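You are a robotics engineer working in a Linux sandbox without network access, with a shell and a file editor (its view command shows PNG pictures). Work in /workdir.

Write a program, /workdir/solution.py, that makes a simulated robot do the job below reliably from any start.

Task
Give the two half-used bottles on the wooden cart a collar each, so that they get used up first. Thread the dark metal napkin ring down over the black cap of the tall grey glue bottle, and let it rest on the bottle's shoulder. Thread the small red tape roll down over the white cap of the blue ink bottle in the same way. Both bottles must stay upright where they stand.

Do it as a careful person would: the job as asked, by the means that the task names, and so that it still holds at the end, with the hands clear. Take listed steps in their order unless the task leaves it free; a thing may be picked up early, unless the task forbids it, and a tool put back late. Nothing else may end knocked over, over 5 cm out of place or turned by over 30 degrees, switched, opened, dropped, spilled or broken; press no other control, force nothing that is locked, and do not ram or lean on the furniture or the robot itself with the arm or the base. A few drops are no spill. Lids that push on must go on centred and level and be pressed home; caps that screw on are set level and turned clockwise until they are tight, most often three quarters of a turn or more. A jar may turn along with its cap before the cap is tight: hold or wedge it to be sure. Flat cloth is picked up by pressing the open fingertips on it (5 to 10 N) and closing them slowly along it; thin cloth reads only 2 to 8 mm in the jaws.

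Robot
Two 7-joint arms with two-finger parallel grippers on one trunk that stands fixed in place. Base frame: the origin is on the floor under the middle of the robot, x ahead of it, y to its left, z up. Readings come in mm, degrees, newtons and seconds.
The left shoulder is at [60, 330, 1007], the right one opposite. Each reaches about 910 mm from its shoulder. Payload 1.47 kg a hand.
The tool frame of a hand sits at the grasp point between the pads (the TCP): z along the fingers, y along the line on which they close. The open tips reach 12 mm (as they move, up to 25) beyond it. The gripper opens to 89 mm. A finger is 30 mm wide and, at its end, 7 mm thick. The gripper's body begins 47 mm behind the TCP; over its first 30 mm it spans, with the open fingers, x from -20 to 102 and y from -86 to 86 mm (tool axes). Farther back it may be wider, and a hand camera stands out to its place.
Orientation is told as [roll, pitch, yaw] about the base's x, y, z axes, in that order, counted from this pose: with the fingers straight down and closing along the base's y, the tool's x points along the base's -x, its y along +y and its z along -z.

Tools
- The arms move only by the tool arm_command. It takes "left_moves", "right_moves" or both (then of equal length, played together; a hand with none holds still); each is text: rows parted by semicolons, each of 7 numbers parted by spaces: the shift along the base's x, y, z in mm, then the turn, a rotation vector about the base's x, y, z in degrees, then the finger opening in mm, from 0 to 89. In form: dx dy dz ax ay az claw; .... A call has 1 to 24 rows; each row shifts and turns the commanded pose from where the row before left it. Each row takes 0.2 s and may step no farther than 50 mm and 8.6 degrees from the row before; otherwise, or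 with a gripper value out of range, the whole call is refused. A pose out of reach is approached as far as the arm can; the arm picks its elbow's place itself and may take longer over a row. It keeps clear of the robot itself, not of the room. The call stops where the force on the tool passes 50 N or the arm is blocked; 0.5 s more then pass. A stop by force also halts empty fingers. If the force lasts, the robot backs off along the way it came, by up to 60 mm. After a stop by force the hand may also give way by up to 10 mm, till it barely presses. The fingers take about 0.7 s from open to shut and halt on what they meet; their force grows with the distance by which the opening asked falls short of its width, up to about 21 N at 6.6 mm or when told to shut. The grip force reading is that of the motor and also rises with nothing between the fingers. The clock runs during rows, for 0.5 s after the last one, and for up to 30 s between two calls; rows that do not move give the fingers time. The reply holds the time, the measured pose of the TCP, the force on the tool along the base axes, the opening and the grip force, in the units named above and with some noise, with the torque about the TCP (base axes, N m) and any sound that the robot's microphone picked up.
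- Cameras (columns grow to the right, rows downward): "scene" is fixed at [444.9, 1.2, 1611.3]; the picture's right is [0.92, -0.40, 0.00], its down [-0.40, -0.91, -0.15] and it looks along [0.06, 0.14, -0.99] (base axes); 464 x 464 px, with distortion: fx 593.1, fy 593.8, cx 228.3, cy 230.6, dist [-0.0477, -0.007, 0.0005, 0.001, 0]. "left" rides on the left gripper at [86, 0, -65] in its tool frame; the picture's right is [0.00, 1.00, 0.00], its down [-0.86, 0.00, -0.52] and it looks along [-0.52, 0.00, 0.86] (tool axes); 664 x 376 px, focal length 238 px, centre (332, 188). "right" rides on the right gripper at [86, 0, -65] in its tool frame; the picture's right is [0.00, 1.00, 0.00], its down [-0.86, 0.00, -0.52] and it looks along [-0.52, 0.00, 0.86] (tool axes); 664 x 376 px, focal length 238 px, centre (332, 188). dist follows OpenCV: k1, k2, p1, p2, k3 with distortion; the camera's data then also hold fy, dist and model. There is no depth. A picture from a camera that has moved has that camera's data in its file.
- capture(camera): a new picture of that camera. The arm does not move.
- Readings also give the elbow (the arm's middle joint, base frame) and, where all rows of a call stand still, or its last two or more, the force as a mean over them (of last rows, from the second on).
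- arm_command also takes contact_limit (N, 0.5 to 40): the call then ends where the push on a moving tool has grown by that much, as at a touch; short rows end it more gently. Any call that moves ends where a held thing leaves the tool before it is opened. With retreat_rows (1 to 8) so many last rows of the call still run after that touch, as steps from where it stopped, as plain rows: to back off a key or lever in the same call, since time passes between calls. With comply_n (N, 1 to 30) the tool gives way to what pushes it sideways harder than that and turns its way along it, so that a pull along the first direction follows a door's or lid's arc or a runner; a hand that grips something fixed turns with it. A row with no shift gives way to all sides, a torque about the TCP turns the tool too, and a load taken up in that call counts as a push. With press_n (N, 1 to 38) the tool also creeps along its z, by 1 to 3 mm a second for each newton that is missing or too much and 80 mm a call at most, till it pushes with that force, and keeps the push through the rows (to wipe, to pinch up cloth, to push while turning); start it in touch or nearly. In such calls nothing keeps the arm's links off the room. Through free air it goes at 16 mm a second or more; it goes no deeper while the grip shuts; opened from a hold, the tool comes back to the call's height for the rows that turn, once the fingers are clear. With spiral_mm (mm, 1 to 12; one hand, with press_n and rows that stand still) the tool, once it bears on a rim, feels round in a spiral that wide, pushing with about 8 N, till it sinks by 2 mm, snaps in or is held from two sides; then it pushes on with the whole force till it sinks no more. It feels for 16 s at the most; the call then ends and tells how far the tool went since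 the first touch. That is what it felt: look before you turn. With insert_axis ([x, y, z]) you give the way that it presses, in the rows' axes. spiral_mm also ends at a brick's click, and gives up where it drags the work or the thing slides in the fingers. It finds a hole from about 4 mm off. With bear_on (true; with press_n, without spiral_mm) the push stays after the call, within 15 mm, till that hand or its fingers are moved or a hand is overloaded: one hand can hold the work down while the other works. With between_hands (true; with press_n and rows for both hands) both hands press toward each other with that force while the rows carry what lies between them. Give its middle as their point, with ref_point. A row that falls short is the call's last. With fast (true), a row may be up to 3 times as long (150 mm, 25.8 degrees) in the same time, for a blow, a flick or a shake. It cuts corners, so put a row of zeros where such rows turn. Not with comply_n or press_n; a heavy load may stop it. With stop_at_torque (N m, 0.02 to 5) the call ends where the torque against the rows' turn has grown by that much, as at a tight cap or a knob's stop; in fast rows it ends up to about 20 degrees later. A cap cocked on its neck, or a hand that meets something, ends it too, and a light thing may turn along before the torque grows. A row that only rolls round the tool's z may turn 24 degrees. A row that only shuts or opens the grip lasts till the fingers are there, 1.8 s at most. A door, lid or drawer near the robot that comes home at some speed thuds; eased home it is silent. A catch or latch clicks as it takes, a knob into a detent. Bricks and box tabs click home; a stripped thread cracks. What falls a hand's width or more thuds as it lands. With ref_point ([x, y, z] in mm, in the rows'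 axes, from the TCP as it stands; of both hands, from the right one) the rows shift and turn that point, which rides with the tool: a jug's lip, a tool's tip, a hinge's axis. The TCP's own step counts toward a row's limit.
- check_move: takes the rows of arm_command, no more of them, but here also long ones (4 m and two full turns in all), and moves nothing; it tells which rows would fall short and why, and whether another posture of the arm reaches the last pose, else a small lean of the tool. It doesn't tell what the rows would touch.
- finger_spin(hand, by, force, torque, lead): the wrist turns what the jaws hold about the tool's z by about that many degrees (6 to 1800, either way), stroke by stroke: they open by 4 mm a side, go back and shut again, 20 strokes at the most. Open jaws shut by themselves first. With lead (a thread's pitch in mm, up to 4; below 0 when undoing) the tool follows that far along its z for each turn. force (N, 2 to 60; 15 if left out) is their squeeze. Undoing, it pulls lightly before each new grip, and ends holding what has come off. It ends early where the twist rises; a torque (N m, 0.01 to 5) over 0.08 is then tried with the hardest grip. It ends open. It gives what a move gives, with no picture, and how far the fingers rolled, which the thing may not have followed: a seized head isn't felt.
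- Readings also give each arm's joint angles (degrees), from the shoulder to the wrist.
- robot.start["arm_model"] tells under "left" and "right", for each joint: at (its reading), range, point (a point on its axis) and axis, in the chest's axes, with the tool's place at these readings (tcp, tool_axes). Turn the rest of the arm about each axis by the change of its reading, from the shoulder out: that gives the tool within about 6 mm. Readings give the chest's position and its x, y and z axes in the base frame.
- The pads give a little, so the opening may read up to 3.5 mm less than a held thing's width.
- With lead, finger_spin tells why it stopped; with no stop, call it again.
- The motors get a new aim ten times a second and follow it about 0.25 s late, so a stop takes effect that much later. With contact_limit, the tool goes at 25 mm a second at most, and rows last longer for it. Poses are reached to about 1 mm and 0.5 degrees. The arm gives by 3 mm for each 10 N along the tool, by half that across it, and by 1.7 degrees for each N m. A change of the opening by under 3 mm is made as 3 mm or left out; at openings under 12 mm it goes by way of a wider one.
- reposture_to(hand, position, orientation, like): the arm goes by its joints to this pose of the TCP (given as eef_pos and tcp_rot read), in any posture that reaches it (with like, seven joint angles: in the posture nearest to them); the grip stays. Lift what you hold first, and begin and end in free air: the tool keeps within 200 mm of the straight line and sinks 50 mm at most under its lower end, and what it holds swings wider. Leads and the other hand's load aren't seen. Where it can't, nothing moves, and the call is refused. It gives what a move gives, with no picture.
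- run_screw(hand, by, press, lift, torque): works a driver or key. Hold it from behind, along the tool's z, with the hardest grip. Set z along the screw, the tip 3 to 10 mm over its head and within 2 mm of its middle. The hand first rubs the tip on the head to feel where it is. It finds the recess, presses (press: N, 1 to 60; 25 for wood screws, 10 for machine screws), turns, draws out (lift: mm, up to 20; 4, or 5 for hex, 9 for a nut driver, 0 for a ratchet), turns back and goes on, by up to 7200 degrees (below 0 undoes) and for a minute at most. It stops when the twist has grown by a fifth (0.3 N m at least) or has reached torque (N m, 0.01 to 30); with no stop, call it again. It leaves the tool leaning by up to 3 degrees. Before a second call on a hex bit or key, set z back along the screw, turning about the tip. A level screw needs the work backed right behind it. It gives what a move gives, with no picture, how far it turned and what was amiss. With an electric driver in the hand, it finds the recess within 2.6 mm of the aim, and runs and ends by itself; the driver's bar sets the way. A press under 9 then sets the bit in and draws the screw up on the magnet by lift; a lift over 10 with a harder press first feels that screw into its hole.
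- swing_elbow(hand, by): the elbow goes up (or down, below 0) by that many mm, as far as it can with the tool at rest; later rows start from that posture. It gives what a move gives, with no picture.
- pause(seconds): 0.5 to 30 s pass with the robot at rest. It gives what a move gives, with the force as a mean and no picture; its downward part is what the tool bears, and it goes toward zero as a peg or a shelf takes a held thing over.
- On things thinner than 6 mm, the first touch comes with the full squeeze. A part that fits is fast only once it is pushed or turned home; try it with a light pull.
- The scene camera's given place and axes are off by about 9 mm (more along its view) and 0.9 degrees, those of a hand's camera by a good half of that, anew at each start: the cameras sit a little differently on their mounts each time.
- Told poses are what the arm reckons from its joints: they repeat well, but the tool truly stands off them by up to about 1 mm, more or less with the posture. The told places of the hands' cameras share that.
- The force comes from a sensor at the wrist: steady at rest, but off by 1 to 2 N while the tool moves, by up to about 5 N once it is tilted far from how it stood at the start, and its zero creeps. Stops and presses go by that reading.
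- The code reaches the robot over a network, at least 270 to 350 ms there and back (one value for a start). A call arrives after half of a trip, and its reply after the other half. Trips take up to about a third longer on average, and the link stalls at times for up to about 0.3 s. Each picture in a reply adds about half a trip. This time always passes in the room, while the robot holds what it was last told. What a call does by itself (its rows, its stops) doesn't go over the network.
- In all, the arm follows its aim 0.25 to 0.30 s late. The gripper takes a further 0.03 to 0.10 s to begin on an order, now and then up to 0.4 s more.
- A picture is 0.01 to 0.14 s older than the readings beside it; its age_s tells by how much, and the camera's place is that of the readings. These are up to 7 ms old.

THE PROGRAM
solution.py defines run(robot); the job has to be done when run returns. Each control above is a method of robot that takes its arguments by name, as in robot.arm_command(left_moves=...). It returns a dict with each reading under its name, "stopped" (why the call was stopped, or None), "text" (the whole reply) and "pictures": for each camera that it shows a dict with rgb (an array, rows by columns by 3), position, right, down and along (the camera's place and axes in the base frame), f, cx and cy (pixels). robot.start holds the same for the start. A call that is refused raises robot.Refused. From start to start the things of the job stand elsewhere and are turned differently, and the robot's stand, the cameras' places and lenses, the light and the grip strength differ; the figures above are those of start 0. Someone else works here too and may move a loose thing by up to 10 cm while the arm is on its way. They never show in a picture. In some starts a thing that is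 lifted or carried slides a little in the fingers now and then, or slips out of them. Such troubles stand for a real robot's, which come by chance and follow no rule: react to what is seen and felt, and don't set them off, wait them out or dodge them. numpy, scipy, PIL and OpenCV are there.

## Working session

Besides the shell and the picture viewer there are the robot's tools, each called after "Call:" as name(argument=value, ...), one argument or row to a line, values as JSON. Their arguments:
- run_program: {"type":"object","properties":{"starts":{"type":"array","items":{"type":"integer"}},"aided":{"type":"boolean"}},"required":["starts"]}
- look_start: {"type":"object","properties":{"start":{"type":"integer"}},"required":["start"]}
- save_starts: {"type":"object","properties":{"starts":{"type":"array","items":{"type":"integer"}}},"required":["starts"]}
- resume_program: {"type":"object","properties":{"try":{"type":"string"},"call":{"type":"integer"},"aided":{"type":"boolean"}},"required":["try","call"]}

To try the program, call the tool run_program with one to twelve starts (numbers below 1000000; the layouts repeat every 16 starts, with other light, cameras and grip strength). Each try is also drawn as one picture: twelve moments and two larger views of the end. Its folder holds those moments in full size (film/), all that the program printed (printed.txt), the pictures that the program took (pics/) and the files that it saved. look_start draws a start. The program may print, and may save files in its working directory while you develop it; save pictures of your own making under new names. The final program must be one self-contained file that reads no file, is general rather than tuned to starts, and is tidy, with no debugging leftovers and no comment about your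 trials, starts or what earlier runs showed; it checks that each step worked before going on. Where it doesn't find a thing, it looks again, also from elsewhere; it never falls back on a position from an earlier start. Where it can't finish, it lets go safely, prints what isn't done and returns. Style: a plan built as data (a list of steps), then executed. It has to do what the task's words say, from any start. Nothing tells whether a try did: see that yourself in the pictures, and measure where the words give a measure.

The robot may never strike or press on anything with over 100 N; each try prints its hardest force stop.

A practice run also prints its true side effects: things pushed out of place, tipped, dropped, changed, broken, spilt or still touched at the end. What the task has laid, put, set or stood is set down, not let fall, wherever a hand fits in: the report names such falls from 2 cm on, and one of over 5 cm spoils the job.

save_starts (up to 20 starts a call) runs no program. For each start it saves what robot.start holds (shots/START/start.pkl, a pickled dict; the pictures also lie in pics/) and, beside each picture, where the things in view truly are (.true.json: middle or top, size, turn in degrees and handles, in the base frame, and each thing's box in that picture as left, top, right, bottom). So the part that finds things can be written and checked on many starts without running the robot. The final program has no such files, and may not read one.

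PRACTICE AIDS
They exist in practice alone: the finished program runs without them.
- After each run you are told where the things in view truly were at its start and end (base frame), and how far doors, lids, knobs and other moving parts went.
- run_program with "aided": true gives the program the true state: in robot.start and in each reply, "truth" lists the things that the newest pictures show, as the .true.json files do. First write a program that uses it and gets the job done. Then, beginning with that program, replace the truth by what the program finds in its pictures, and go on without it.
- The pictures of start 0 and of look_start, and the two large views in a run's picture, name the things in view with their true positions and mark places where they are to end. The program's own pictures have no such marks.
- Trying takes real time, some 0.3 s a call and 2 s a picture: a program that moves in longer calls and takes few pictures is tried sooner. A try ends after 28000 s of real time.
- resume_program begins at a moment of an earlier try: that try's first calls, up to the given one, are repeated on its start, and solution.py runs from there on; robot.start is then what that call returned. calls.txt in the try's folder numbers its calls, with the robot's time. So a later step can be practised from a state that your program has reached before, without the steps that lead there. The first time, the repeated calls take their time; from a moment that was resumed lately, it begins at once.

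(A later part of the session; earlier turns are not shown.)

```bash
cd /workdir && cat src/p5_plan.py
```

```text
# ---------------------------------------------------------------- choosing poses

TRAVEL_HEIGHT = 900.0      # the hand and a held ring pass over the bottles here
TIP_HEIGHT = 2.2           # of the lowest corner of the pads over a gripped ring's foot
# The hand's lean, and how far the pads stay back from the ring's middle.
GRIPS = ((0, 0), (8, 0), (15, 0), (22, 0), (30, 0), (-12, 0), (0, 7), (15, 11), (22, 11), (30, 7), (-25, 7))
# The hand's lean and cant for hooking a corner of the shut fingertips into a ring's hole.
HOOKS = [(lean, side * cant) for lean, cant in ((28, 22), (20, 36), (20, 46), (-20, 46), (-48, 20)) for side in (1, -1)]
AMPLE_ROOM, CARRY_ROOM, FAIR_ROOM, SCANT_ROOM = 22.0, 14.0, 7.0, 4.0
WRIST_RADIUS = 85.0
PUSH_LENGTH = 24.0         # tips a ring that stands on its edge well past its balance
TURN_PRICE = 0.04          # mm of room that a degree of turning with a ring has to gain


def approach_opening(ring):
    return 2 * ring.radius + 14


def planned_hold(ring, lean, back):
    """The ring's frame in the tool frame when a hand takes it from above, by its outside."""
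    side = -1 if lean < 0 else 1
    axes = Pose(np.zeros(3), 0, lean).frame.axes
    corner = np.array([-side * (15 - 0.3 * abs(lean) + back), 0, TIP_HEIGHT])
    return Frame(corner - axes @ [side * 15, 0, fingertip(2 * ring.radius)], axes).inverse()


def pose_for(hold, foot, yaw):
    """The tool's pose that has a ring, held that way, level with its foot at this place."""
    lean = np.degrees(np.arctan2(-hold.axes[0, 2], -hold.axes[2, 2]))
    return Pose(foot - Pose(foot, yaw, lean).frame.axes @ hold.at, yaw, lean)


def poses_for(arm, hold, foot):
    return [pose_for(hold, foot, arm.unwound(yaw, foot)) for yaw in range(0, 360, 10)]


@lru_cache(None)
def hook_point(ring, lean, cant):
    """The point of the tool that lies at the middle of a ring's top when the shut fingertips are seated in its hole."""
    frame = Pose(np.zeros(3), 0, lean, cant).frame
    tips = frame.out(grid(np.arange(-15, 16), np.arange(-7, 8), fingertip(0) - np.arange(25)))
    for level in tips[:, 2].min() + np.arange(ring.height, 1, -0.5):
        middle, radius = cv2.minEnclosingCircle(np.float32(tips[tips[:, 2] < level, :2]))
        if radius < ring.bore:
            return frame.into(np.array([*middle, level]))


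def gaps_to(thing, frame, points):
    """For each of the upright columns that the thing fills: how far the points lie beside it and above it."""
    radius, height = np.hypot(*(points[:, :2] - frame.at[:2]).T), points[:, 2] - frame.at[2]
    columns = [(thing.radius, thing.profile[-2][1] - 3), thing.profile[-1]] if thing.seat else [thing.profile[-1]]
    if abs(frame.axes[2, 2]) < 0.5:
        columns = [(np.hypot(thing.radius, thing.height), thing.radius)]
    return [(radius - r, height - top) for r, top in columns]


def distance(gaps):
    return min((np.maximum(beside, above).min() for beside, above in gaps), default=np.inf)


@dataclass(frozen=True)
class Option:
    """A pose of the tool, the room that it leaves around the hand, and its merit."""
    pose: Pose
    room: float
    merit: float


@dataclass(frozen=True)
class Transfer:
    """An arm and a hold with the options for taking a ring, and the least room on the best one's way."""
    arm: Arm
    hold: Frame
    takes: list
    room: float

    @property
    def merit(self):
        return self.takes[0].merit


@dataclass(frozen=True)
class Stroke:
    """An arm with the option at which its shut fingers begin to move a ring, and their way from there."""
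    arm: Arm
    start: Option
    way: np.ndarray
    merit: float


def best_first(choices):
    return sorted(choices, key=lambda choice: -choice.merit)


def turning_from(yaw, options):
    """The options as they rank for a hand that comes with a ring at this yaw."""
    return best_first(replace(option, merit=option.merit - TURN_PRICE * abs(option.pose.yaw - yaw))
                      for option in options)


class Scene:
    """What is known of the cart and of where the things stand."""

    def __init__(self, cart):
        self.cart, self.places = cart, {}
        self.failures = []     # (arm, pose) where the arm fell short or met something
        self.fallen = set()    # rings that have slipped or been shoved, and so may stand on edge

    def others(self, *things):
        return [(thing, frame) for thing, frame in self.places.items() if thing not in things]

    def seat(self, bottle):
        return self.places[bottle].at + bottle.seat * UP

    def is_collar(self, ring):
        return ring in self.places and self.places[ring].at[2] > CART_TOP + 40

    def middle(self, ring):
        return self.places[ring].out(ring.height / 2 * UP)

    def is_on_edge(self, ring):
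        return ring in self.places and abs(self.places[ring].axes[2, 2]) < 0.5

    def revisit(self, view, thing, others):
        """A sighting of a thing where it was last seen, or None if that is not known."""
        known = self.places.get(thing)
        if self.is_collar(thing):
            return sight_ring(view, thing, Frame(known.at), ON_SHOULDER, others)
        if self.is_on_edge(thing):
            return sight_ring(view, thing, known, ON_EDGE, others)
        return known and sight(view, thing, known.at, others)

    def track(self, view, thing, in_hand):
        """Bring a thing's place up to date from a view. Tells whether the view shows it."""
        others = self.others(thing) + in_hand
        there = self.revisit(view, thing, others)
        found = there if there and there.confirms else None
        if not found and BOTTLE_FOR.get(thing) in self.places:
            collar = sight_ring(view, thing, Frame(self.seat(BOTTLE_FOR[thing])), ON_SHOULDER, others)
            found = collar if collar.confirms and collar.share > 0.5 else None
        if not found or thing in self.fallen and found.support < 0.9:
            searches = (search, search_on_edge) if thing in self.fallen else (search,)
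            rivals = filter(None, (find(view, thing, self.cart, others) for find in searches))
            rivals = [rival for rival in rivals if not there or there.refutes or rival.score > 0.5]
            found = max(filter(None, [found, *rivals]), key=lambda sighting: sighting.support, default=None)
        if found and found.share > 0.5:
            self.places[thing] = found.frame
        elif not found and there and there.refutes:
            del self.places[thing]
        return bool(found)

    def gaps(self, points, ignore=()):
        return [gaps for other in self.others(*ignore) for gaps in gaps_to(*other, points)]

    def room(self, pose, opening, ignore=()):
        """How far the hand stays from everything. The boxes would bear a light touch, so they count as farther."""
        points = pose.frame.out(hand_points(opening))
        to_cart = distance(self.cart.gaps(points))
        return min(max(to_cart, 0.5 * (to_cart + 4)), distance(self.gaps(points, ignore)))

    def setbacks(self, arm, pose):
        return sum(other is arm and failed.is_like(pose) for other, failed in self.failures)

    def admits(self, arm, pose):
        """Whether the pose is in reach, also from above, with the wrist clear, and does not keep failing."""
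        return (arm.strain(pose) < 1 and arm.strain(pose.at_least(TRAVEL_HEIGHT + 20)) < 1
                and distance(self.gaps(arm.wrist(pose)[None])) > WRIST_RADIUS and self.setbacks(arm, pose) < 3)

    def rate(self, arm, pose, opening, ignore):
        """The pose as an option, or None if it will not do."""
        room = self.room(pose, opening, ignore)
        if room <= 0 or not self.admits(arm, pose):
            return None
        strain = max(arm.strain(pose), arm.strain(pose.at_least(TRAVEL_HEIGHT + 20)))
        effort = 4 * strain ** 2 + 0.14 * np.hypot(pose.lean, pose.cant) + 0.012 * abs(pose.yaw)
        return Option(pose, room, min(room, AMPLE_ROOM) - effort - 12 * self.setbacks(arm, pose))

    def options(self, arm, ring, hold, foot, ignore=()):
        """The ways to have the ring's foot at this place."""
        rated = (self.rate(arm, pose, approach_opening(ring), (ring, *ignore)) for pose in poses_for(arm, hold, foot))
        return list(filter(None, rated))

    def room_to_take(self, arms, ring, foot):
        """The most room that a grip on the ring leaves at this place; below 0 if each would hit something."""
        holds = [planned_hold(ring, lean, back) for lean, back in GRIPS if not back]
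        return max((self.room(pose, approach_opening(ring), (ring,)) for arm, hold in product(arms, holds)
                    for pose in poses_for(arm, hold, foot) if self.admits(arm, pose)), default=-50)

    def transfers(self, arms, ring, source, target, ignore=()):
        """The ways to take the ring at source and bring it level to target, best first."""
        transfers = []
        for arm, (lean, back) in product(arms, GRIPS):
            hold = planned_hold(ring, lean, back)
            takes = self.options(arm, ring, hold, source)
            puts = takes and self.options(arm, ring, hold, target, ignore)
            if not puts:
                continue
            for k, take in enumerate(takes):
                put = turning_from(take.pose.yaw, puts)[0]
                merit = min(take.merit, put.merit) + 0.3 * max(take.merit, put.merit) - 1.5 * back
                takes[k] = replace(take, merit=merit)
            takes = best_first(takes)
            put = turning_from(takes[0].pose.yaw, puts)[0]
            transfers.append(Transfer(arm, hold, takes, min(takes[0].room - back, put.room)))
        return best_first(transfers)

    def pushes(self, arms, ring):
        """The ways to tip a ring off its edge by pushing its top along its axis with shut fingers, best first."""
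        middle, axis, pushes = self.middle(ring), self.places[ring].axes[:, 2], []
        for direction in (axis, -axis):
            landing = middle + (ring.height / 2 + ring.radius) * direction
            space = self.space_at(ring, landing[None])[0] - ring.radius
            heading = np.degrees(np.arctan2(direction[1], direction[0]))
            for arm, quarter, lean, cant in product(arms, (0, 90, 180, 270), (0, 15, 30), (0, 15, -15, 30, -30)):
                pose = Pose(np.zeros(3), arm.unwound(heading + quarter, middle), lean, cant)
                tips = pose.frame.out(grid([-15.5, 15.5], [-7.5, 7.5], [fingertip(0)]))
                tips = tips[tips[:, 2] < tips[:, 2].min() + 5]
                lead = tips.mean(0) + direction * np.max((tips - tips.mean(0)) @ direction)
                contact = pose.shifted(middle + (ring.radius - 7) * UP - ring.height / 2 * direction - lead)
                start, end = (self.rate(arm, contact.shifted(k * direction), 0, (ring,)) for k in (-7, PUSH_LENGTH))
                if start and end and space > -5:
                    merit = min(start.merit, end.merit) + 0.3 * min(space, 50)
                    pushes.append(Stroke(arm, start, end.pose.at - start.pose.at, merit))
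        return best_first(pushes)

    def drags(self, arms, ring):
        """The ways to hook a lying ring and draw it straight to where a grip has more room, best first."""
        foot, hooks, drags = self.places[ring].at, [], []
        room = self.room_to_take(arms, ring, foot)
        for arm, (lean, cant), yaw in product(arms, HOOKS, range(0, 360, 10)):
            pose = Pose(foot + ring.height * UP, arm.unwound(yaw, foot), lean, cant)
            start = self.rate(arm, pose.shifted(-pose.frame.axes @ hook_point(ring, lean, cant)), 0, (ring,))
            if start and start.room > room:
                hooks.append(Stroke(arm, start, np.zeros(3), start.merit))
        least_space = min(self.space_at(ring, foot[None])[0] - 1, ring.radius + 2)
        for direction in spokes(np.radians(np.arange(0, 360, 18))):
            going = best_first(hooks)[:24]
            for length in range(10, 101, 10):
                way = length * direction
                ends = [self.rate(hook.arm, hook.start.pose.shifted(way), 0, (ring,)) for hook in going]
                going = [replace(hook, way=way, merit=min(hook.merit, end.merit))
                         for hook, end in zip(going, ends) if end and end.room > room]
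                if not going or self.space_at(ring, foot + way[None])[0] < least_space:
                    break
                if length % 20 == 0:
                    gain = min(self.room_to_take(arms, ring, foot + way), CARRY_ROOM) - room
                    drags += [replace(hook, merit=hook.merit + gain - 0.03 * length) for hook in going if gain > 2]
        return best_first(drags)

    def space_at(self, ring, spots):
        """How far each spot lies from the boxes, the bags, the other things and the cart's edge."""
        cart = self.cart
        to_cart = [cart.read(cart.to_boxes, spots), cart.read(cart.to_bags, spots), spots[:, 0] - cart.front]
        to_things = [np.hypot(*(spots - frame.at).T[:2]) - thing.radius for thing, frame in self.others(ring)]
        return np.minimum.reduce(to_cart + to_things)

    def free_spots(self, ring, count):
        """Places on the bare wood, well apart, with the most room for a ring and a hand."""
        cells = self.cart.cells[np.abs(self.cart.cells[:, 1]) < 130]
        space = self.space_at(ring, cells)
        merit = np.minimum(space, 75) - 0.15 * np.abs(cells[:, 1]) - 0.03 * cells[:, 0]
        free, spots = space > ring.radius + 15, []
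        while len(spots) < count and free.any():
            spots.append(cells[free][merit[free].argmax()])
            free &= np.linalg.norm(cells - spots[-1], axis=1) > 35
        return spots

    def room_along(self, arm, poses):
        return min(distance(self.cart.gaps(pose.frame.out(hand_points(arm.opening)))) for pose in poses)

    def route(self, arm, goal):
        """Poses that lead to the goal at travel height.

        Where the hand needs room or reach to turn, it rises or draws back, if it can no farther than the cart goes.
        """
        high = arm.pose.at_least(TRAVEL_HEIGHT), goal.at_least(TRAVEL_HEIGHT)
        front = self.cart.front + 70
        room, stretch = min(self.room_along(arm, high) - 3, 20), max(0.9, *map(arm.stretch, high)) + 0.1
        detours = grid(np.arange(max(pose.at[0] for pose in high), 360, -20), [0, 30, 60])
        for limit, rise in sorted(detours, key=lambda d: d[1] - 0.2 * d[0] + 5 * max(front - d[0], 0)):
            way = [high[0], *(pose.shifted([min(limit - pose.at[0], 0), 0, rise]) for pose in high), high[1]]
            poses = way_through(way, 20, 10)
            if max(map(arm.stretch, poses)) <= stretch and self.room_along(arm, poses) >= room:
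                return [*way, goal]
        raise Setback(f"no free way for the {arm.hand} hand was found")

    def low_route(self, arm, ring, hold, goal):
        """The route, no higher than the hand and its ring need to clear everything: a slip then does least harm."""
        route = self.route(arm, goal)
        line = [route[0], *way_through(route[:-1], 16, 6)]
        shape, floors = np.vstack([hand_points(arm.opening), hold.out(ring.corners)]), []
        for pose in line:
            points = pose.frame.out(shape)
            gaps = self.gaps(points) + self.cart.gaps(points)[1:]
            spare = min([points[:, 2].min() - CART_TOP] + [above[beside < CARRY_ROOM].min(initial=np.inf)
                                                           for beside, above in gaps])
            floors.append(pose.at[2] - max(spare - CARRY_ROOM, 0))
        floors = ndimage.maximum_filter1d(floors, 3)
        heights = np.minimum(np.maximum.accumulate(np.maximum(floors, arm.pose.at[2])),
                             np.maximum.accumulate(np.maximum(floors, goal.at[2])[::-1])[::-1])
        low = [pose.shifted((height - pose.at[2]) * UP) for pose, height in zip(line, heights)]
        room = min(self.room_along(arm, [arm.pose, goal]) - 3, CARRY_ROOM)
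        return [*low, goal] if self.room_along(arm, low) >= room else route
```

```bash
cd /workdir && cat src/p6_job.py src/dev_tail.py src/dev_hook.py
```

```text
# ---------------------------------------------------------------- the steps

LIGHT_TOUCH, TOUCH, FIRM_TOUCH = 2.5, 5.0, 14.0      # N
# Where to aim in turn, toward the camera and across, while the ring keeps catching on the cap.
NUDGES = ((0, 0), (1.6, 0), (-1.6, 0), (0, 1.4), (0, -1.4), (3.2, 0), (-3.2, 0))


def first(choices, setback):
    if not choices:
        raise setback
    return choices[0]


class Job:
    """The state of the work and the steps that carry it on. A step that fails raises Setback."""

    def __init__(self, robot):
        self.both = {hand: Arm(robot, hand) for hand in ("left", "right")}
        self.arms = []                     # those whose camera has looked over the cart
        self.arm = self.both["left"]       # the arm at work; the other one rests
        self.overviews = []
        self.scene = None
        self.ring = self.hold = None       # the ring in the hand, and its frame in the tool frame
        self.option = None                 # how the hand is to stand at the bottle
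        self.lost = set()                  # things that a look from all sides did not show

    # -- moving and looking

    def travel(self, goal):
        self.arm.move(*(self.scene.route(self.arm, goal) if self.scene else [goal]), step=22 if self.ring else 40)

    def carry(self, goal):
        self.arm.move(*self.scene.low_route(self.arm, self.ring, self.hold, goal), step=22)

    def lower(self, goal, step):
        """Bring the hand down near things, stopping at a touch."""
        try:
            self.arm.move(goal, step=step, touch=TOUCH)
        except Setback:
            self.scene.failures.append((self.arm, goal))
            raise

    def rest(self):
        """Take the hand clear of the cart, if need be without turning it, and put the arm in its usual posture."""
        arm = self.arm
        with suppress(Setback):
            if arm.from_rest() > 20:
                self.travel(arm.rest)
        with suppress(Setback):
            if arm.from_rest() > 20:
                arm.move(arm.pose.at_least(TRAVEL_HEIGHT), replace(arm.pose, at=arm.rest.at))
        if arm.from_rest() > 150:
            raise Setback(f"the {arm.hand} hand did not get clear of the cart")
        if arm.cramped or np.abs(arm.joints - arm.rest_joints).max() > 30:
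            arm.reset_posture()

    def use(self, arm):
        if arm is not self.arm:
            self.rest()
            self.arm = arm

    def take_in(self, view):
        """Bring the hold and the places up to date. Gives the things that the view shows."""
        in_hand = []
        if self.ring:
            hold, support = measure_hold(view, self.ring, self.hold)
            if support > 0.4:
                self.hold = hold
            in_hand = [(self.ring, view.tool @ self.hold)]
        return [thing for thing in THINGS if thing is not self.ring and self.scene.track(view, thing, in_hand)]

    def check_grip(self):
        if self.ring and not self.grips(self.ring):
            raise Setback(f"the {self.ring.name} is no longer in the fingers")

    def look(self):
        self.check_grip()
        return self.take_in(self.arm.view())

    def lookouts(self):
        """Poses from which the arm at work sees the cart from different sides."""
        arm, cart = self.arm, self.scene.cart
        for y, yaw in ((60, 10), (-90, 0), (0, 80), (170, 20), (-130, 60), (100, 130), (0, 180), (60, 270)):
            at = np.array([np.interp(arm.side * y, cart.YS, cart.back) - 140, arm.side * y, 940])
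            pose = Pose(at, arm.unwound(arm.side * yaw, at))
            if self.scene.room(pose, arm.opening) > 10 and arm.strain(pose) < 1 and self.reaches(pose):
                yield pose

    def look_around(self, satisfied):
        """Look from here, then from place after place, with the other hand too, till satisfied(things seen)."""
        if satisfied(self.look()):
            return
        for arm in sorted(self.arms, key=lambda arm: arm is not self.arm)[:1 if self.ring else 2]:
            self.use(arm)
            for pose in self.lookouts():
                self.travel(pose)
                if satisfied(self.look()):
                    return

    def grips(self, ring):
        return -4.5 < self.arm.gap - 2 * ring.radius < 3

    def reaches(self, pose):
        """Whether there is a free way to the pose that the robot says the arm can go."""
        try:
            return self.arm.reaches(*self.scene.route(self.arm, pose.at_least(TRAVEL_HEIGHT + 10)), pose)
        except Setback:
            return False

    def reachable(self, options):
        """The first of the options that the arm reaches."""
        for option in options[:6]:
            if self.reaches(option.pose):
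                return option
            self.scene.failures.append((self.arm, option.pose))
        raise Setback(f"the {self.arm.hand} hand has no pose with enough room there")

    def checked(self, pose, option, opening, ignore):
        """The pose that takes the option's place after a new look; it has to be nearly as that was."""
        room = self.scene.room(pose, opening, ignore)
        if np.linalg.norm(pose.at - option.pose.at) > 15 or room < min(option.room - 4, FAIR_ROOM):
            raise Setback("things no longer stand as they did")
        return pose

    def renewed(self, option, ring, hold, foot, ignore=()):
        return self.checked(pose_for(hold, foot, option.pose.yaw), option, approach_opening(ring), (ring, *ignore))

    def require(self, *things):
        for thing in things:
            if thing not in self.scene.places and thing is not self.ring:
                raise Setback(f"the {thing.name} is not in sight")

    # -- handling a ring

    def pick_up(self, ring, transfer):
        self.use(transfer.arm)
        arm, known = self.arm, list(self.scene.places)
        option = self.reachable(transfer.takes)
        pose = option.pose
        arm.set_fingers(approach_opening(ring))
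        self.travel(pose.at_least(TRAVEL_HEIGHT))
        for height in (35, 0, None):
            self.look()
            self.require(*known)
            pose = self.renewed(option, ring, transfer.hold, self.scene.places[ring].at)
            if height is not None:
                self.lower(pose.shifted(height * UP), 12 if height else 4)
        foot = self.scene.places[ring].at
        if np.linalg.norm((pose.at - arm.tool.at)[:2]) > 4:
            raise Setback(f"the {ring.name} does not lie between the fingers")
        arm.set_fingers(2 * ring.radius - 8)
        if not self.grips(ring):
            raise Setback(f"the fingers closed to {arm.gap:.0f} mm, which is not the {ring.name}'s width")
        del self.scene.places[ring]
        self.scene.fallen.discard(ring)
        self.ring, self.hold = ring, Frame(arm.tool.into(foot) * [1, 0, 1], transfer.hold.axes)
        self.look()
        arm.move(arm.pose.shifted(CARRY_ROOM * UP), step=7)

    def begin_stroke(self, ring, strokes, height):
        """Bring the shut fingers this far over the start of the best stroke that its arm can make. Gives its way."""
        self.use(strokes[0].arm)
        arm, scene, known, middle = self.arm, self.scene, list(self.scene.places), self.scene.middle(ring)
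        start = self.reachable(list(dict.fromkeys(stroke.start for stroke in strokes if stroke.arm is arm)))
        arm.set_fingers(0)
        self.travel(start.pose.at_least(TRAVEL_HEIGHT))
        for level, step in ((40, 12), (height, 5)):
            self.look()
            self.require(*known)
            pose = self.checked(start.pose.shifted((scene.middle(ring) - middle) * [1, 1, 0]), start, 0, (ring,))
            self.lower(pose.shifted(level * UP), step)
        del scene.places[ring]
        scene.fallen.add(ring)
        return next(stroke.way for stroke in strokes if stroke.start is start)

    def end_stroke(self):
        self.arm.move(self.arm.pose.shifted(15 * UP), step=4)
        self.arm.move(self.arm.pose.at_least(TRAVEL_HEIGHT), step=20)

    def topple(self, ring, pushes):
        way = self.begin_stroke(ring, pushes, 0)
        self.lower(self.arm.pose.shifted(way), 4)
        self.end_stroke()

    def drag(self, ring, drags):
        """Draw the hooked ring along in short pulls: it rears up in each, so the hook lifts to let it settle."""
        way = self.begin_stroke(ring, drags, 6)
        if not self.creep(self.arm.pose, (12, 1)):
            raise Setback(f"the fingertips did not meet the {ring.name}")
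        seated, overshoot = self.arm.pose, 5 * unit(way)
        pulls = [pose.shifted(by) for pose in seated.way_to(seated.shifted(way), 10.1, 7)
                 for by in (overshoot, overshoot + 7 * UP, 7 * UP, 0 * UP)]
        self.arm.move(*pulls, step=4, touch=FIRM_TOUCH)
        self.end_stroke()

    def foot(self):
        """Where the held ring's foot is."""
        return self.arm.tool.out(self.hold.at)

    def creep(self, pose, *stretches):
        """Go down from pose by (distance, step) stretches. Tells whether something was touched."""
        way = [pose]
        for distance, step in stretches:
            way += way[-1].way_to(way[-1].shifted(-distance * UP), step, 7)
        touched = not self.arm.follow(way, LIGHT_TOUCH)
        self.check_grip()
        return touched

    def release(self):
        ring, self.ring = self.ring, None
        self.scene.places[ring] = Frame(self.foot())
        self.arm.set_fingers(approach_opening(ring))
        self.arm.move(self.arm.pose.shifted(45 * UP), step=8, touch=TOUCH)

    def ways_to_put(self, foot, *ignore):
        """The options for having the held ring's foot at this place, best first."""
        return turning_from(self.arm.pose.yaw, self.scene.options(self.arm, self.ring, self.hold, foot, ignore))

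    def set_down(self, spot=None):
        """Put the held ring on the cart, at the given spot or at a free one."""
        ring = self.ring
        self.look()
        spots = [spot] if spot is not None else self.scene.free_spots(ring, 8)
        options = [option for spot in spots for option in self.ways_to_put(spot)[:2]]
        option = self.reachable(best_first(options))
        spot = option.pose.frame.out(self.hold.at)
        self.carry(option.pose.shifted(25 * UP))
        self.look()
        if distance(self.scene.gaps(spot[None])) < ring.radius + 5:
            raise Setback("the spot for the ring is taken")
        pose = self.renewed(option, ring, self.hold, spot).shifted(6 * UP)
        self.lower(pose, 8)
        if not self.creep(pose, (14, 1.5)):
            raise Setback(f"the {ring.name} did not touch the cart")
        self.release()
        self.look()

    def transfers_to_bottle(self, ring, source):
        bottle = BOTTLE_FOR[ring]
        return self.scene.transfers(self.arms, ring, source, self.scene.seat(bottle), (bottle,))

    def over_cap(self, bottle, height, nudge=(0, 0)):
        """The pose that has the held ring centred at this height over the cap."""
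        pose = self.renewed(self.option, self.ring, self.hold, self.scene.seat(bottle), (bottle,))
        sideways = turn(pose.yaw * UP) @ [-nudge[0], nudge[1], 0]
        return pose.shifted(sideways + (bottle.height - bottle.seat + height) * UP)

    def look_at(self, bottle):
        known = list(self.scene.places)
        seen = self.look()
        self.require(*known)
        return bottle in seen

    # -- the steps of the plan

    def get_ready(self):
        for arm in self.both.values():
            arm.reset_posture()

    def survey(self, hand):
        """Find the things, then map the cart from what they leave uncovered."""
        self.use(self.both[hand])
        views = self.arm.overview()
        self.scene = self.scene or Scene(Cart(views))
        self.arms = [arm for arm in self.both.values() if arm.mount]
        for view in views:
            self.take_in(view)
        for view, (thing, frame) in product(views, self.scene.others()):
            view.cover(frame.out(thing.corners))
        self.overviews += views
        self.scene.cart = Cart(self.overviews)

    def find_things(self, ring, bottle):
        def missing():
            wanted = set(THINGS) - self.lost | {ring, bottle}
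            return wanted - set(self.scene.places) - {self.ring}

        if not self.scene:
            raise Impasse("the cart has not been made out")
        self.use(self.arm if self.arm in self.arms else self.arms[0])
        if missing():
            self.look_around(lambda seen: not missing())
        self.lost |= missing()
        for thing in missing() & {ring, bottle}:
            raise (Setback if self.ring else Impasse)(f"the {thing.name} is not seen from any side")

    def collared(self, ring, bottle):
        places = self.scene.places
        return ring in places and bottle in places and np.linalg.norm(places[ring].at - self.scene.seat(bottle)) < 8

    def lay_flat(self, ring, bottle):
        """Tip the ring over if it stands on its edge."""
        if self.scene.is_on_edge(ring):
            self.empty_hand()
            pushes = self.scene.pushes(self.arms, ring)
            if not pushes:
                raise Impasse(f"no hand can tip the {ring.name} off its edge")
            self.topple(ring, pushes)
            self.find_things(ring, bottle)
            if self.scene.is_on_edge(ring):
                raise Setback(f"the {ring.name} still stands on its edge")

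    def drag_clear(self, ring, bottle):
        """Where the ring lies too near to other things for a grip, hook it and draw it out."""
        scene = self.scene
        for _ in range(3):
            if self.ring or scene.room_to_take(self.arms, ring, scene.places[ring].at) >= SCANT_ROOM:
                return
            drags = scene.drags(self.arms, ring)
            if not drags:
                return
            self.drag(ring, drags)
            self.find_things(ring, bottle)
            self.lay_flat(ring, bottle)

    def bring_within_reach(self, ring, bottle):
        """Where no hand can both take the ring and thread it with fair room, first move it to a better spot."""
        scene = self.scene
        if self.ring:
            if self.ring is ring and self.ways_to_put(scene.seat(bottle), bottle):
                return
            self.set_down()
            self.require(ring, bottle)
        source = scene.places[ring].at
        room = max((direct.room for direct in self.transfers_to_bottle(ring, source)[:1]), default=-np.inf)
        if room >= FAIR_ROOM:
            return
        relays = [(there.merit + onward.merit, there, spot) for spot in scene.free_spots(ring, 8)
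                  for there in scene.transfers(self.arms, ring, source, spot)[:1]
                  for onward in self.transfers_to_bottle(ring, spot)[:1]
                  if min(there.room, onward.room) > room + 3]
        if relays:
            _, there, spot = max(relays, key=lambda relay: relay[0])
            self.pick_up(ring, there)
            self.set_down(spot)

    def take_ring(self, ring, bottle):
        if not self.ring:
            self.require(ring, bottle)
            transfers = self.transfers_to_bottle(ring, self.scene.places[ring].at)
            self.pick_up(ring, first(transfers, Impasse(f"no hand can take the {ring.name} to the {bottle.name}")))

    def carry_to_bottle(self, ring, bottle):
        self.look()
        self.require(bottle)
        self.option = self.reachable(self.ways_to_put(self.scene.seat(bottle), bottle))
        self.carry(self.over_cap(bottle, 24))
        if not self.look_at(bottle):
            del self.scene.places[bottle]
            raise Setback(f"the {bottle.name} is not seen under the ring")

    def thread_ring(self, ring, bottle):
        for nudge in NUDGES:
            for _ in range(3):
                self.lower(self.over_cap(bottle, 9, nudge), 6)
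                self.look_at(bottle)
                if np.linalg.norm((self.over_cap(bottle, 9, nudge).at - self.arm.tool.at)[:2]) < 1.5:
                    break
            depth = bottle.height - bottle.seat
            touched = self.creep(self.over_cap(bottle, 4, nudge), (9, 1.5), (depth - 9, 3), (10, 1.5))
            above_seat = self.foot()[2] - self.scene.seat(bottle)[2]
            if touched and above_seat < 6:
                return
            if not touched:
                self.look()
                raise Setback(f"the {ring.name} met no shoulder")
            self.arm.move(self.arm.pose.shifted((depth + 5 - above_seat) * UP), step=4)
        raise Setback(f"the {ring.name} keeps catching on the cap")

    def let_go(self, ring, bottle):
        self.release()

    def check_collars(self, ring, bottle):
        """See this collar on its bottle, and any earlier one too."""
        unseen = {ring, bottle}.union(*(pair for pair in BOTTLE_FOR.items() if self.collared(*pair)))

        def all_seen(seen):
            unseen.difference_update(seen)
            return not unseen

        self.look_around(all_seen)
        if not self.collared(ring, bottle):
            raise Setback(f"the {ring.name} is not seen on the {bottle.name}")

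    def empty_hand(self):
        if self.ring:
            self.set_down()

    # -- between the steps

    def recover(self):
        """After a setback: make sure of what the hand holds, and lift it clear."""
        arm = self.arm
        if self.ring:
            arm.set_fingers(arm.opening)
            if not self.grips(self.ring):
                print(f"the {self.ring.name} has slipped out of the fingers")
                self.scene.fallen.add(self.ring)
                self.ring = None
        elif arm.gap > arm.opening + 2:
            arm.set_fingers(min(arm.gap + 14, OPEN))
        with suppress(Setback):
            arm.move(arm.pose.at_least(TRAVEL_HEIGHT), step=15)
        if arm.cramped and not self.ring:
            self.rest()


# ---------------------------------------------------------------- the plan

@dataclass(frozen=True)
class Stage:
    """Steps that reach one aim. One that returns True ends the stage; after a setback they begin again."""
    aim: str
    steps: tuple
    things: tuple = ()
    attempts: int = 3


COLLAR_STEPS = (Job.find_things, Job.collared, Job.lay_flat, Job.drag_clear, Job.bring_within_reach, Job.take_ring,
                Job.carry_to_bottle, Job.thread_ring, Job.let_go, Job.check_collars)
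COLLARS = [Stage(f"thread the {ring.name} onto the {bottle.name}", COLLAR_STEPS, (ring, bottle), 8)
           for ring, bottle in BOTTLE_FOR.items()]
PLAN = [Stage("bring the arms to rest", (Job.get_ready,)),
        Stage("look over the cart from the right", (Job.survey,), ("right",)),
        Stage("look over the cart from the left", (Job.survey,), ("left",)),
        *COLLARS,
        *COLLARS,      # the second round only acts on a collar that is not on its bottle
        Stage("set down what is still held", (Job.empty_hand,)),
        Stage("take the hands clear", (Job.rest,))]


def carry_out(stage, job):
    """Tells whether the stage reached its aim."""
    for _ in range(stage.attempts):
        try:
            for step in stage.steps:
                if step(job, *stage.things):
                    break
            return True
        except Exception as trouble:
            print(f"{stage.aim}: {type(trouble).__name__}: {trouble}")
            with suppress(Exception):
                job.recover()
            if isinstance(trouble, Impasse):
                break
    return False


def run(robot):
    job = Job(robot)
    reached = {stage.aim: carry_out(stage, job) for stage in PLAN}
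    for aim in reached:
        if not reached[aim]:
            print(f"NOT DONE: {aim}")


# ======== development wrapper (not part of the final program)
import pickle as _pk, time as _tm, traceback as _tb
_LOG = []; _F = open("trace.txt", "w")
np.set_printoptions(suppress=True, precision=2, linewidth=220)
def _p(*a): print(*a, file=_F); _F.flush()
class _Rec:
    def __init__(s, r): s._r = r; s.start = r.start; s.Refused = r.Refused; s.n = 0; _LOG.append(("start", {}, {k: v for k, v in r.start.items() if k != "pictures"}))
    def __getattr__(s, name):
        def f(**k):
            s.n += 1
            r = getattr(s._r, name)(**k); _LOG.append((name, k, r))
            if name in ("arm_command", "reposture_to"):
                h = k.get("hand") or ("left" if "left_moves" in k else "right")
                _p(" #%d" % s.n, h[0], r["time_s"], r[h + "_eef_pos"], r[h + "_tcp_rot"], "gap", r[h + "_finger_gap"], "F", r[h + "_ft_force"], "M", r[h + "_moment"], r["stopped"] or "", r.get("sound", ""))
            if name == "check_move" and "fall short" in r["text"]: _p(" #%d" % s.n, r["text"][:300])
            return r
        return f
def _wrap(cls, name, after=None):
    old = getattr(cls, name)
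    def new(self, *a, **k):
        if after is None: _p(name, *[getattr(x, "name", "") for x in a])
        r = old(self, *a, **k)
        if after: after(self, r, *a)
        return r
    new.__name__ = name; setattr(cls, name, new); return new
def _seen(j, r, v):
    _p("  look", sum(l[0] == "capture" for l in _LOG), *["%s%s%s" % (t.name[:4], ("" if t in r else "?") + ("|" if j.scene.is_on_edge(t) else ""), j.scene.places[t].at if t in j.scene.places else "-") for t in THINGS if t is not j.ring],
       *(["hold", j.hold.at, "lean %.1f" % pose_for(j.hold, np.zeros(3), 0).lean, "sup %.2f" % _S[0], "foot", j.foot()] if j.ring else []))
_S = [0]; _mh = measure_hold
def measure_hold(*a):
    r = _mh(*a); _S[0] = r[1]; return r
_wrap(Job, "take_in", _seen)
_VIEWS = []; _ti = Job.take_in
def _take_in(j, v):
    fr = lambda f: (f.at, f.axes)
    d = dict(rgb=v.image.astype(np.uint8), f=v.focal, c=v.centre + .5, tool=fr(v.tool), mount=fr(j.arm.mount), wood=v.wood, gap=j.arm.gap, hand=j.arm.hand,
             before={t.name: fr(f) for t, f in j.scene.places.items()}, ring=j.ring and j.ring.name, hold=j.ring and fr(j.hold), n=sum(l[0] == "capture" for l in _LOG), cart={k: getattr(j.scene.cart, k) for k in ("back", "to_boxes", "to_bags")})
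    _VIEWS.append(d); r = _ti(j, v)
    d.update(after={t.name: fr(f) for t, f in j.scene.places.items()}, seen=[t.name for t in r], fallen=[t.name for t in j.scene.fallen], truth=_LOG[-1][2].get("truth"), hold2=j.ring and fr(j.hold)); return r
Job.take_in = _take_in
_wrap(Job, "reachable", lambda j, o, *_: _p("  option", j.arm.hand, "yaw %.0f lean %.0f room %.0f strain %.1f cant %.0f" % (o.pose.yaw, o.pose.lean, o.room, j.arm.strain(o.pose), o.pose.cant)))
_wrap(Job, "creep", lambda j, t, *_: _p("  creep touched", t, "foot", j.foot() if j.ring else j.arm.tool.at))
for _n in ("pick_up", "topple", "drag", "set_down", "recover", "look_around", "release"): _wrap(Job, _n)
_wrap(Arm, "reset_posture")
_rec = Job.recover
def _recover(j):
    import sys
    e = sys.exc_info()[1]; _p("SAY", type(e).__name__, str(e)[:110])
    if not isinstance(e, Setback): _p(_tb.format_exc())
    try: _rec(j)
    except Exception: _p(_tb.format_exc()); raise
Job.recover = _recover
_run = run
def run(robot):
    t = _tm.process_time()
    try: _run(_Rec(robot))
    except Exception: _p(_tb.format_exc()); print(_tb.format_exc()[-900:])
    finally:
        _p("cpu %.0f" % (_tm.process_time() - t)); _pk.dump(_VIEWS, open("views.pkl", "wb"))

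# ---- hook experiment
_rng = np.random.default_rng(int(_tm.time()))
def _hook(j, ring, bottle):
    j.find_things(ring, bottle); j.lay_flat(ring, bottle); sc = j.scene; foot = sc.places[ring].at; arm = j.arm
    for k in range(3000):
        if k % 1000 == 999: arm = [a for a in j.arms if a is not arm][0]
        lean, cant = HOOKS[_rng.integers(len(HOOKS))]
        pose = Pose(foot + ring.height * UP, arm.unwound(_rng.uniform(0, 360), foot), lean, cant)
        start = sc.rate(arm, pose.shifted(-pose.frame.axes @ hook_point(ring, lean, cant)), 0, (ring,))
        if not start or start.room < 5 or abs(start.pose.yaw) > 280 or arm.strain(start.pose) > .8: continue
        a = _rng.uniform(0, 360); way = _rng.uniform(40, 70) * spokes(np.radians(a)); line = np.linspace(0, 1, 8)[1:, None] * way
        if sc.space_at(ring, foot + line).min() < 24 or sc.space_at(ring, foot + line)[-1] < 55 or abs((foot + way)[1]) > 170: continue
        if all((e := sc.rate(arm, start.pose.shifted(w), 0, (ring,))) and e.room > 5 for w in line): break
    else: _p("HOOK none"); return
    n = len(_LOG); tag = "HOOK %s lean %d cant %d dir %d" % (ring.name[:4], lean, cant, (a - start.pose.yaw) % 360)
    try: j.drag(ring, [Stroke(arm, start, way, 0)])
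    except Setback as e: _p(tag, "SETBACK", str(e)[:60]); raise
    j.find_things(ring, bottle)
    _p(tag, "EDGE" if sc.is_on_edge(ring) else "flat", "short %.0f" % ((foot + way - sc.middle(ring)) @ unit(way)), "of %.0f" % np.linalg.norm(way))
PLAN[3:7] = [Stage("hook", (_hook,), (NAPKIN_RING, GLUE_BOTTLE), 2)] * 12 + [Stage("hook", (_hook,), (TAPE_ROLL, INK_BOTTLE), 2)] * 4
def print(*a, **k): "file" in k and k["file"].write(" ".join(map(str, a)) + "\n")
```

```bash
cd /workdir && ls runs | tail -20; grep -h "HOOK\|SAY" runs/021_*/trace.txt | head -100; cat tfalse.py; cat lib.py
```

```text
014_start1116
014_start1117
014_start1118
014_start1119
014_start1128
015_start1118
016_start1118
017_start1118
018_start1130
018_start1132
018_start1134
018_start1137
019_start1132
019_start1134
020_start1132
020_start1134
020_start1148
021_start1132
021_start1134
021_start1146
HOOK napk lean 28 cant 22 dir 222 flat short -4 of 69
HOOK napk lean 28 cant 22 dir 52 flat short 0 of 54
HOOK napk lean 20 cant 36 dir 222 flat short -2 of 55
HOOK napk lean 28 cant 22 dir 260 flat short -2 of 58
HOOK napk lean 28 cant 22 dir 122 flat short -5 of 56
HOOK napk lean 28 cant 22 dir 204 flat short -3 of 67
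HOOK napk lean -48 cant 20 dir 111 EDGE short 6 of 42
HOOK napk lean 28 cant 22 dir 228 flat short -4 of 45
HOOK napk lean -20 cant 46 dir 243 SETBACK the left hand fell short
SAY Setback the left hand fell short
HOOK napk lean 20 cant 46 dir 156 flat short -3 of 49
HOOK napk lean -48 cant -20 dir 279 flat short -4 of 65
HOOK napk lean 20 cant -36 dir 191 flat short -3 of 70
HOOK napk lean 28 cant 22 dir 321 flat short 1 of 55
HOOK tape lean -48 cant -20 dir 208 flat short -1 of 49
HOOK tape lean -48 cant -20 dir 247 flat short -3 of 41
HOOK tape lean -48 cant 20 dir 323 flat short -2 of 41
HOOK tape lean -48 cant -20 dir 210 flat short -3 of 57
HOOK napk lean 20 cant -46 dir 333 flat short 11 of 49
HOOK napk lean 28 cant -22 dir 156 SETBACK the napkin ring is not in sight
SAY Setback the napkin ring is not in sight
HOOK napk lean -20 cant 46 dir 176 flat short 15 of 54
HOOK napk lean 20 cant -36 dir 182 flat short -7 of 42
HOOK napk lean -48 cant -20 dir 86 flat short 2 of 64
HOOK napk lean -48 cant -20 dir 96 flat short 2 of 65
HOOK napk lean -20 cant 46 dir 127 flat short 3 of 47
HOOK napk lean -48 cant 20 dir 59 flat short -3 of 64
HOOK napk lean 20 cant -46 dir 286 flat short 2 of 50
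HOOK napk lean 20 cant -36 dir 308 flat short 11 of 56
HOOK napk lean 20 cant -46 dir 124 flat short -5 of 45
HOOK napk lean 20 cant 36 dir 250 flat short -6 of 49
HOOK napk lean -48 cant 20 dir 131 flat short -2 of 42
HOOK tape lean 28 cant -22 dir 295 flat short -2 of 43
HOOK tape lean 28 cant -22 dir 347 flat short 0 of 54
HOOK tape lean 28 cant -22 dir 257 flat short -3 of 55
HOOK tape lean -20 cant -46 dir 97 flat short -5 of 69
HOOK napk lean -48 cant -20 dir 60 EDGE short -5 of 51
HOOK napk lean -48 cant 20 dir 144 EDGE short 3 of 43
HOOK napk lean 28 cant -22 dir 39 flat short 9 of 44
HOOK napk lean -20 cant -46 dir 55 flat short -4 of 58
HOOK napk lean 20 cant -46 dir 263 flat short -1 of 48
HOOK napk lean -48 cant 20 dir 151 flat short -2 of 61
HOOK napk lean 28 cant -22 dir 207 flat short -4 of 43
HOOK napk lean -48 cant -20 dir 51 flat short -1 of 57
HOOK napk lean 20 cant 36 dir 244 flat short -5 of 47
HOOK napk lean -48 cant 20 dir 190 flat short -2 of 53
HOOK napk lean -20 cant -46 dir 156 flat short 30 of 54
HOOK napk lean -48 cant -20 dir 19 EDGE short 5 of 65
HOOK tape lean 20 cant 46 dir 43 SETBACK the napkin ring is not in sight
SAY Setback the napkin ring is not in sight
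HOOK tape lean -48 cant 20 dir 119 flat short -5 of 65
HOOK tape lean -48 cant -20 dir 298 flat short -5 of 45
HOOK tape lean 28 cant 22 dir 299 flat short -0 of 45
HOOK tape lean -48 cant -20 dir 268 flat short -2 of 54
from lib import *
ims=[]
for run in sorted(glob.glob('runs/018_*'))+['runs/015_start1118']:
    last=None
    for d in views(run):
        f=d['after'].get('napkin ring')
        if f is not None and abs(f[1][2,2])<.5 and 'napkin ring' in d['seen']:
            v=mkview(d); sc=mkscene(d,'after'); fr=Frame(*f); oth=sc.others(NAPKIN_RING)
            s=sight_ring(v,NAPKIN_RING,fr,ON_EDGE,oth); mid=sc.middle(NAPKIN_RING)
            tr=[t['centre'] for t in d['truth'] or [] if t['name']=='napkin ring']
            around=spokes(np.radians(np.arange(0,360,30)))*32+mid; sh=v.shows(around,oth)
            print(run[-4:],d['n'],mid,tr,'sup %.2f col %.2f share %.2f wood %.2f'%(s.support,s.colour,s.share,v.likeness('wood',around)[sh].mean()),'front',sc.cart.back.min()-240,'dist %.0f'%np.linalg.norm(v.camera.at-mid))
            if last is None or np.linalg.norm(last-mid)>10: ims.append(draw(v,[(NAPKIN_RING,fr,oth,True)],mid,50,3))
            last=mid
sheet(ims[:8],4)
import sys,pickle,glob,time,os
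exec(''.join(open('/workdir/src/'+f).read() for f in('p1_base.py','p2_see.py','p3_find.py','p4_arm.py','p5_plan.py')))
np.set_printoptions(suppress=True,linewidth=200,precision=2)
BY={t.name:t for t in THINGS}
def views(run): return pickle.load(open(run+'/views.pkl','rb'))
def mkview(d): return View(dict(rgb=d['rgb'],f=d['f'],cx=d['c'][0],cy=d['c'][1]),Frame(*d['tool']),d['gap'],Frame(*d['mount']),d['wood'])
def mkcart(d):
    c=Cart.__new__(Cart); c.cells=grid(c.XS,c.YS,[730.]); c.__dict__.update(d['cart']); return c
def mkscene(d,key='before'):
    s=Scene(mkcart(d)); s.places={BY[k]:Frame(*f) for k,f in d[key].items()}; return s
def inhand(d,v): return [(BY[d['ring']],v.tool@Frame(*d['hold2']))] if d['ring'] else []
def draw(v,items,centre,half=70,sc=3,gamma=.6):
    u=v.pixels(centre); u=np.round(u)
    im=cv2.getRectSubPix(v.image,(2*half+1,2*half+1),tuple(map(float,u))); im=(255*(im/255)**gamma).astype(np.uint8)
    im=cv2.resize(im,None,fx=sc,fy=sc,interpolation=cv2.INTER_CUBIC)
    for t,f,oth,fing in items:
        p=v.edges(t,f,oth,fing)[0]
        for q in (v.pixels(f.out(p))-u+half+.5)*sc-.5: cv2.circle(im,tuple(np.round(q*16).astype(int)),10,(0,255,0),-1,cv2.LINE_AA,4)
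    return im
def sheet(ims,cols,out='m.png'):
    ims=list(ims)
    while len(ims)%cols: ims.append(ims[0]*0)
    cv2.imwrite(out,np.vstack([np.hstack(ims[i:i+cols]) for i in range(0,len(ims),cols)])[...,::-1])
```

```bash
cd /workdir && sed -i "s#runs/018_\*'))+\['runs/015_start1118'\]#runs/021_*'))#" tfalse.py && python tfalse.py; for r in runs/021_start1134 runs/021_start1146; do grep -B14 -A8 "SETBACK the napkin ring is not" $r/trace.txt | cut -c1-230; echo; done
```

```text
1132 27 [583.59  22.97 747.92] [[574.0, 20.0, 739.0]] sup 0.81 col 0.63 share 0.55 wood 0.99 front 469.5 dist 252
1146 9 [626.27 -44.4  747.93] [[621.0, -39.0, 739.0]] sup 0.78 col 0.84 share 0.54 wood 1.00 front 466.5 dist 264
1146 15 [641.95  -5.01 748.02] [[648.0, -3.0, 739.0]] sup 0.66 col 0.86 share 0.50 wood 1.00 front 466.5 dist 258
1146 49 [586.51 -75.57 747.89] [[575.0, -78.0, 739.0]] sup 0.72 col 0.59 share 0.68 wood 1.00 front 466.5 dist 258
 #27 l 62.8 [709.5, -7.7, 771.5] [-45.7, -20.1, 37.1] gap 0.0 F [-0.2, 3.1, 2.1] M [-0.19, 0.17, -0.24]  
 #28 l 64.3 [709.8, -7.6, 767.7] [-45.8, -20.2, 37.1] gap 0.0 F [-1.0, 3.2, 5.5] M [-0.14, 0.17, -0.2]  
 #29 l 66.2 [709.5, -7.1, 778.8] [-45.9, -20.0, 36.9] gap 0.0 F [-0.2, 2.9, 2.3] M [-0.16, 0.18, -0.22]  
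 #30 l 68.8 [709.5, -7.2, 899.9] [-45.9, -20.0, 36.9] gap 0.0 F [-0.4, 2.7, 2.4] M [-0.13, 0.17, -0.19]  
look_around 
  look 9 glue[738.96 -95.62 730.5 ] ink ?[709.85 186.83 729.63] tape?[623.37  56.75 729.65] napk[707.78 -18.93 731.56]
HOOK napk lean 20 cant -46 dir 333 flat short 11 of 49
drag napkin ring 
  option left yaw 44 lean 28 room 30 strain 0.0 cant -22
 #33 l 71.9 [709.5, -7.1, 899.8] [-45.9, -20.0, 36.9] gap 0.0 F [-0.4, 2.7, 2.3] M [-0.14, 0.16, -0.19]  
 #34 l 74.2 [700.3, -18.6, 900.1] [-22.1, -28.0, 44.2] gap 0.0 F [-1.1, 2.6, 1.3] M [-0.32, -0.03, -0.2]  
  look 10 glue[739.79 -96.07 730.53] ink [711.25 187.22 729.7 ] tape[622.24  55.91 731.16] napk[708.24 -19.37 730.96]
 #36 l 79.5 [700.7, -19.8, 807.2] [-22.0, -28.0, 44.1] gap 0.0 F [-1.1, 2.4, 1.7] M [-0.31, 0.0, -0.18]  
  look 11 glue[739.13 -95.59 729.23] ink [711.25 187.22 729.7 ] tape[622.24  55.91 731.16] napk?-
HOOK napk lean 28 cant -22 dir 156 SETBACK the napkin ring is not in sight
SAY Setback the napkin ring is not in sight
recover
 #38 l 83.1 [700.6, -20.2, 899.4] [-22.1, -28.0, 44.7] gap 0.0 F [-1.7, 2.6, 1.4] M [-0.32, -0.09, -0.21]  
look_around 
  look 12 glue[739.44 -96.18 730.49] ink [710.85 187.06 729.72] tape[622.06  55.92 730.94] napk[731.94  52.2  729.97]
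drag napkin ring 
  option left yaw 279 lean -20 room 16 strain 0.8 cant 46
 #41 l 86.2 [700.7, -20.2, 899.2] [-22.1, -28.0, 44.7] gap 0.0 F [-1.8, 2.6, 1.4] M [-0.33, -0.1, -0.21]  

 #216 r 569.5 [573.7, -82.7, 777.3] [-19.8, 48.0, -132.2] gap 0.0 F [-0.2, 0.0, -0.2] M [0.03, -0.03, -0.02]  
 #217 r 572.0 [573.6, -83.2, 899.5] [-19.8, 47.9, -132.2] gap 0.0 F [-0.2, 0.0, -0.1] M [0.02, -0.01, -0.03]  
look_around 
  look 49 glue[519.22 128.9  730.14] ink [504.13  15.52 729.99] tape[588.6  235.27 729.93] napk|[577.45 -74.99 747.89]
HOOK napk lean -48 cant -20 dir 19 EDGE short 5 of 65
drag tape roll 
 #219 r 578.7 [379.4, -330.1, 1050.6] [0.0, -0.2, -24.8] gap 0.0 F [-0.2, 0.2, 0.0] M [-0.02, -0.03, -0.01]  
reset_posture
 #220 r 580.6 [379.9, -330.6, 1049.7] [-0.1, -0.1, -24.9] gap 0.0 F [-0.2, -0.1, 0.2] M [0.03, -0.03, -0.01]  
  option left yaw 224 lean 20 room 54 strain 0.0 cant 46
 #222 l 582.5 [379.9, 330.1, 1049.6] [0.0, 0.0, 24.8] gap 0.0 F [-0.4, -0.2, 0.2] M [0.03, -0.05, 0.01]  
 #223 l 588.2 [514.1, 275.2, 951.6] [30.9, -13.4, 157.5] gap 0.0 F [-0.7, -0.8, 0.2] M [0.12, -0.1, 0.0]  
 #224 l 591.6 [582.0, 247.3, 901.7] [46.1, -20.2, -136.4] gap 0.0 F [-0.3, -0.9, 0.6] M [0.15, 0.0, 0.08]  
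  look 50 glue[521.84 131.98 730.11] ink ?[504.13  15.52 729.99] tape[590.42 234.03 730.46] napk?-
HOOK tape lean 20 cant 46 dir 43 SETBACK the napkin ring is not in sight
SAY Setback the napkin ring is not in sight
recover
look_around 
  look 51 glue[521.72 131.95 729.99] ink ?[504.13  15.52 729.99] tape[590.36 234.08 730.38] napk?-
 #228 l 600.1 [541.5, 138.7, 955.2] [19.2, -8.3, 99.8] gap 0.0 F [-0.2, -0.4, -0.1] M [0.06, -0.03, -0.02]  
 #229 l 604.5 [566.9, 60.5, 942.0] [-0.1, 0.2, 10.1] gap 0.0 F [-0.5, -0.4, 0.4] M [0.08, -0.07, -0.01]  
  look 52 glue[520.3  127.21 729.57] ink [504.92  14.2  730.12] tape[589.96 231.95 729.88] napk[574.87 -78.92 729.79]
drag tape roll 
```

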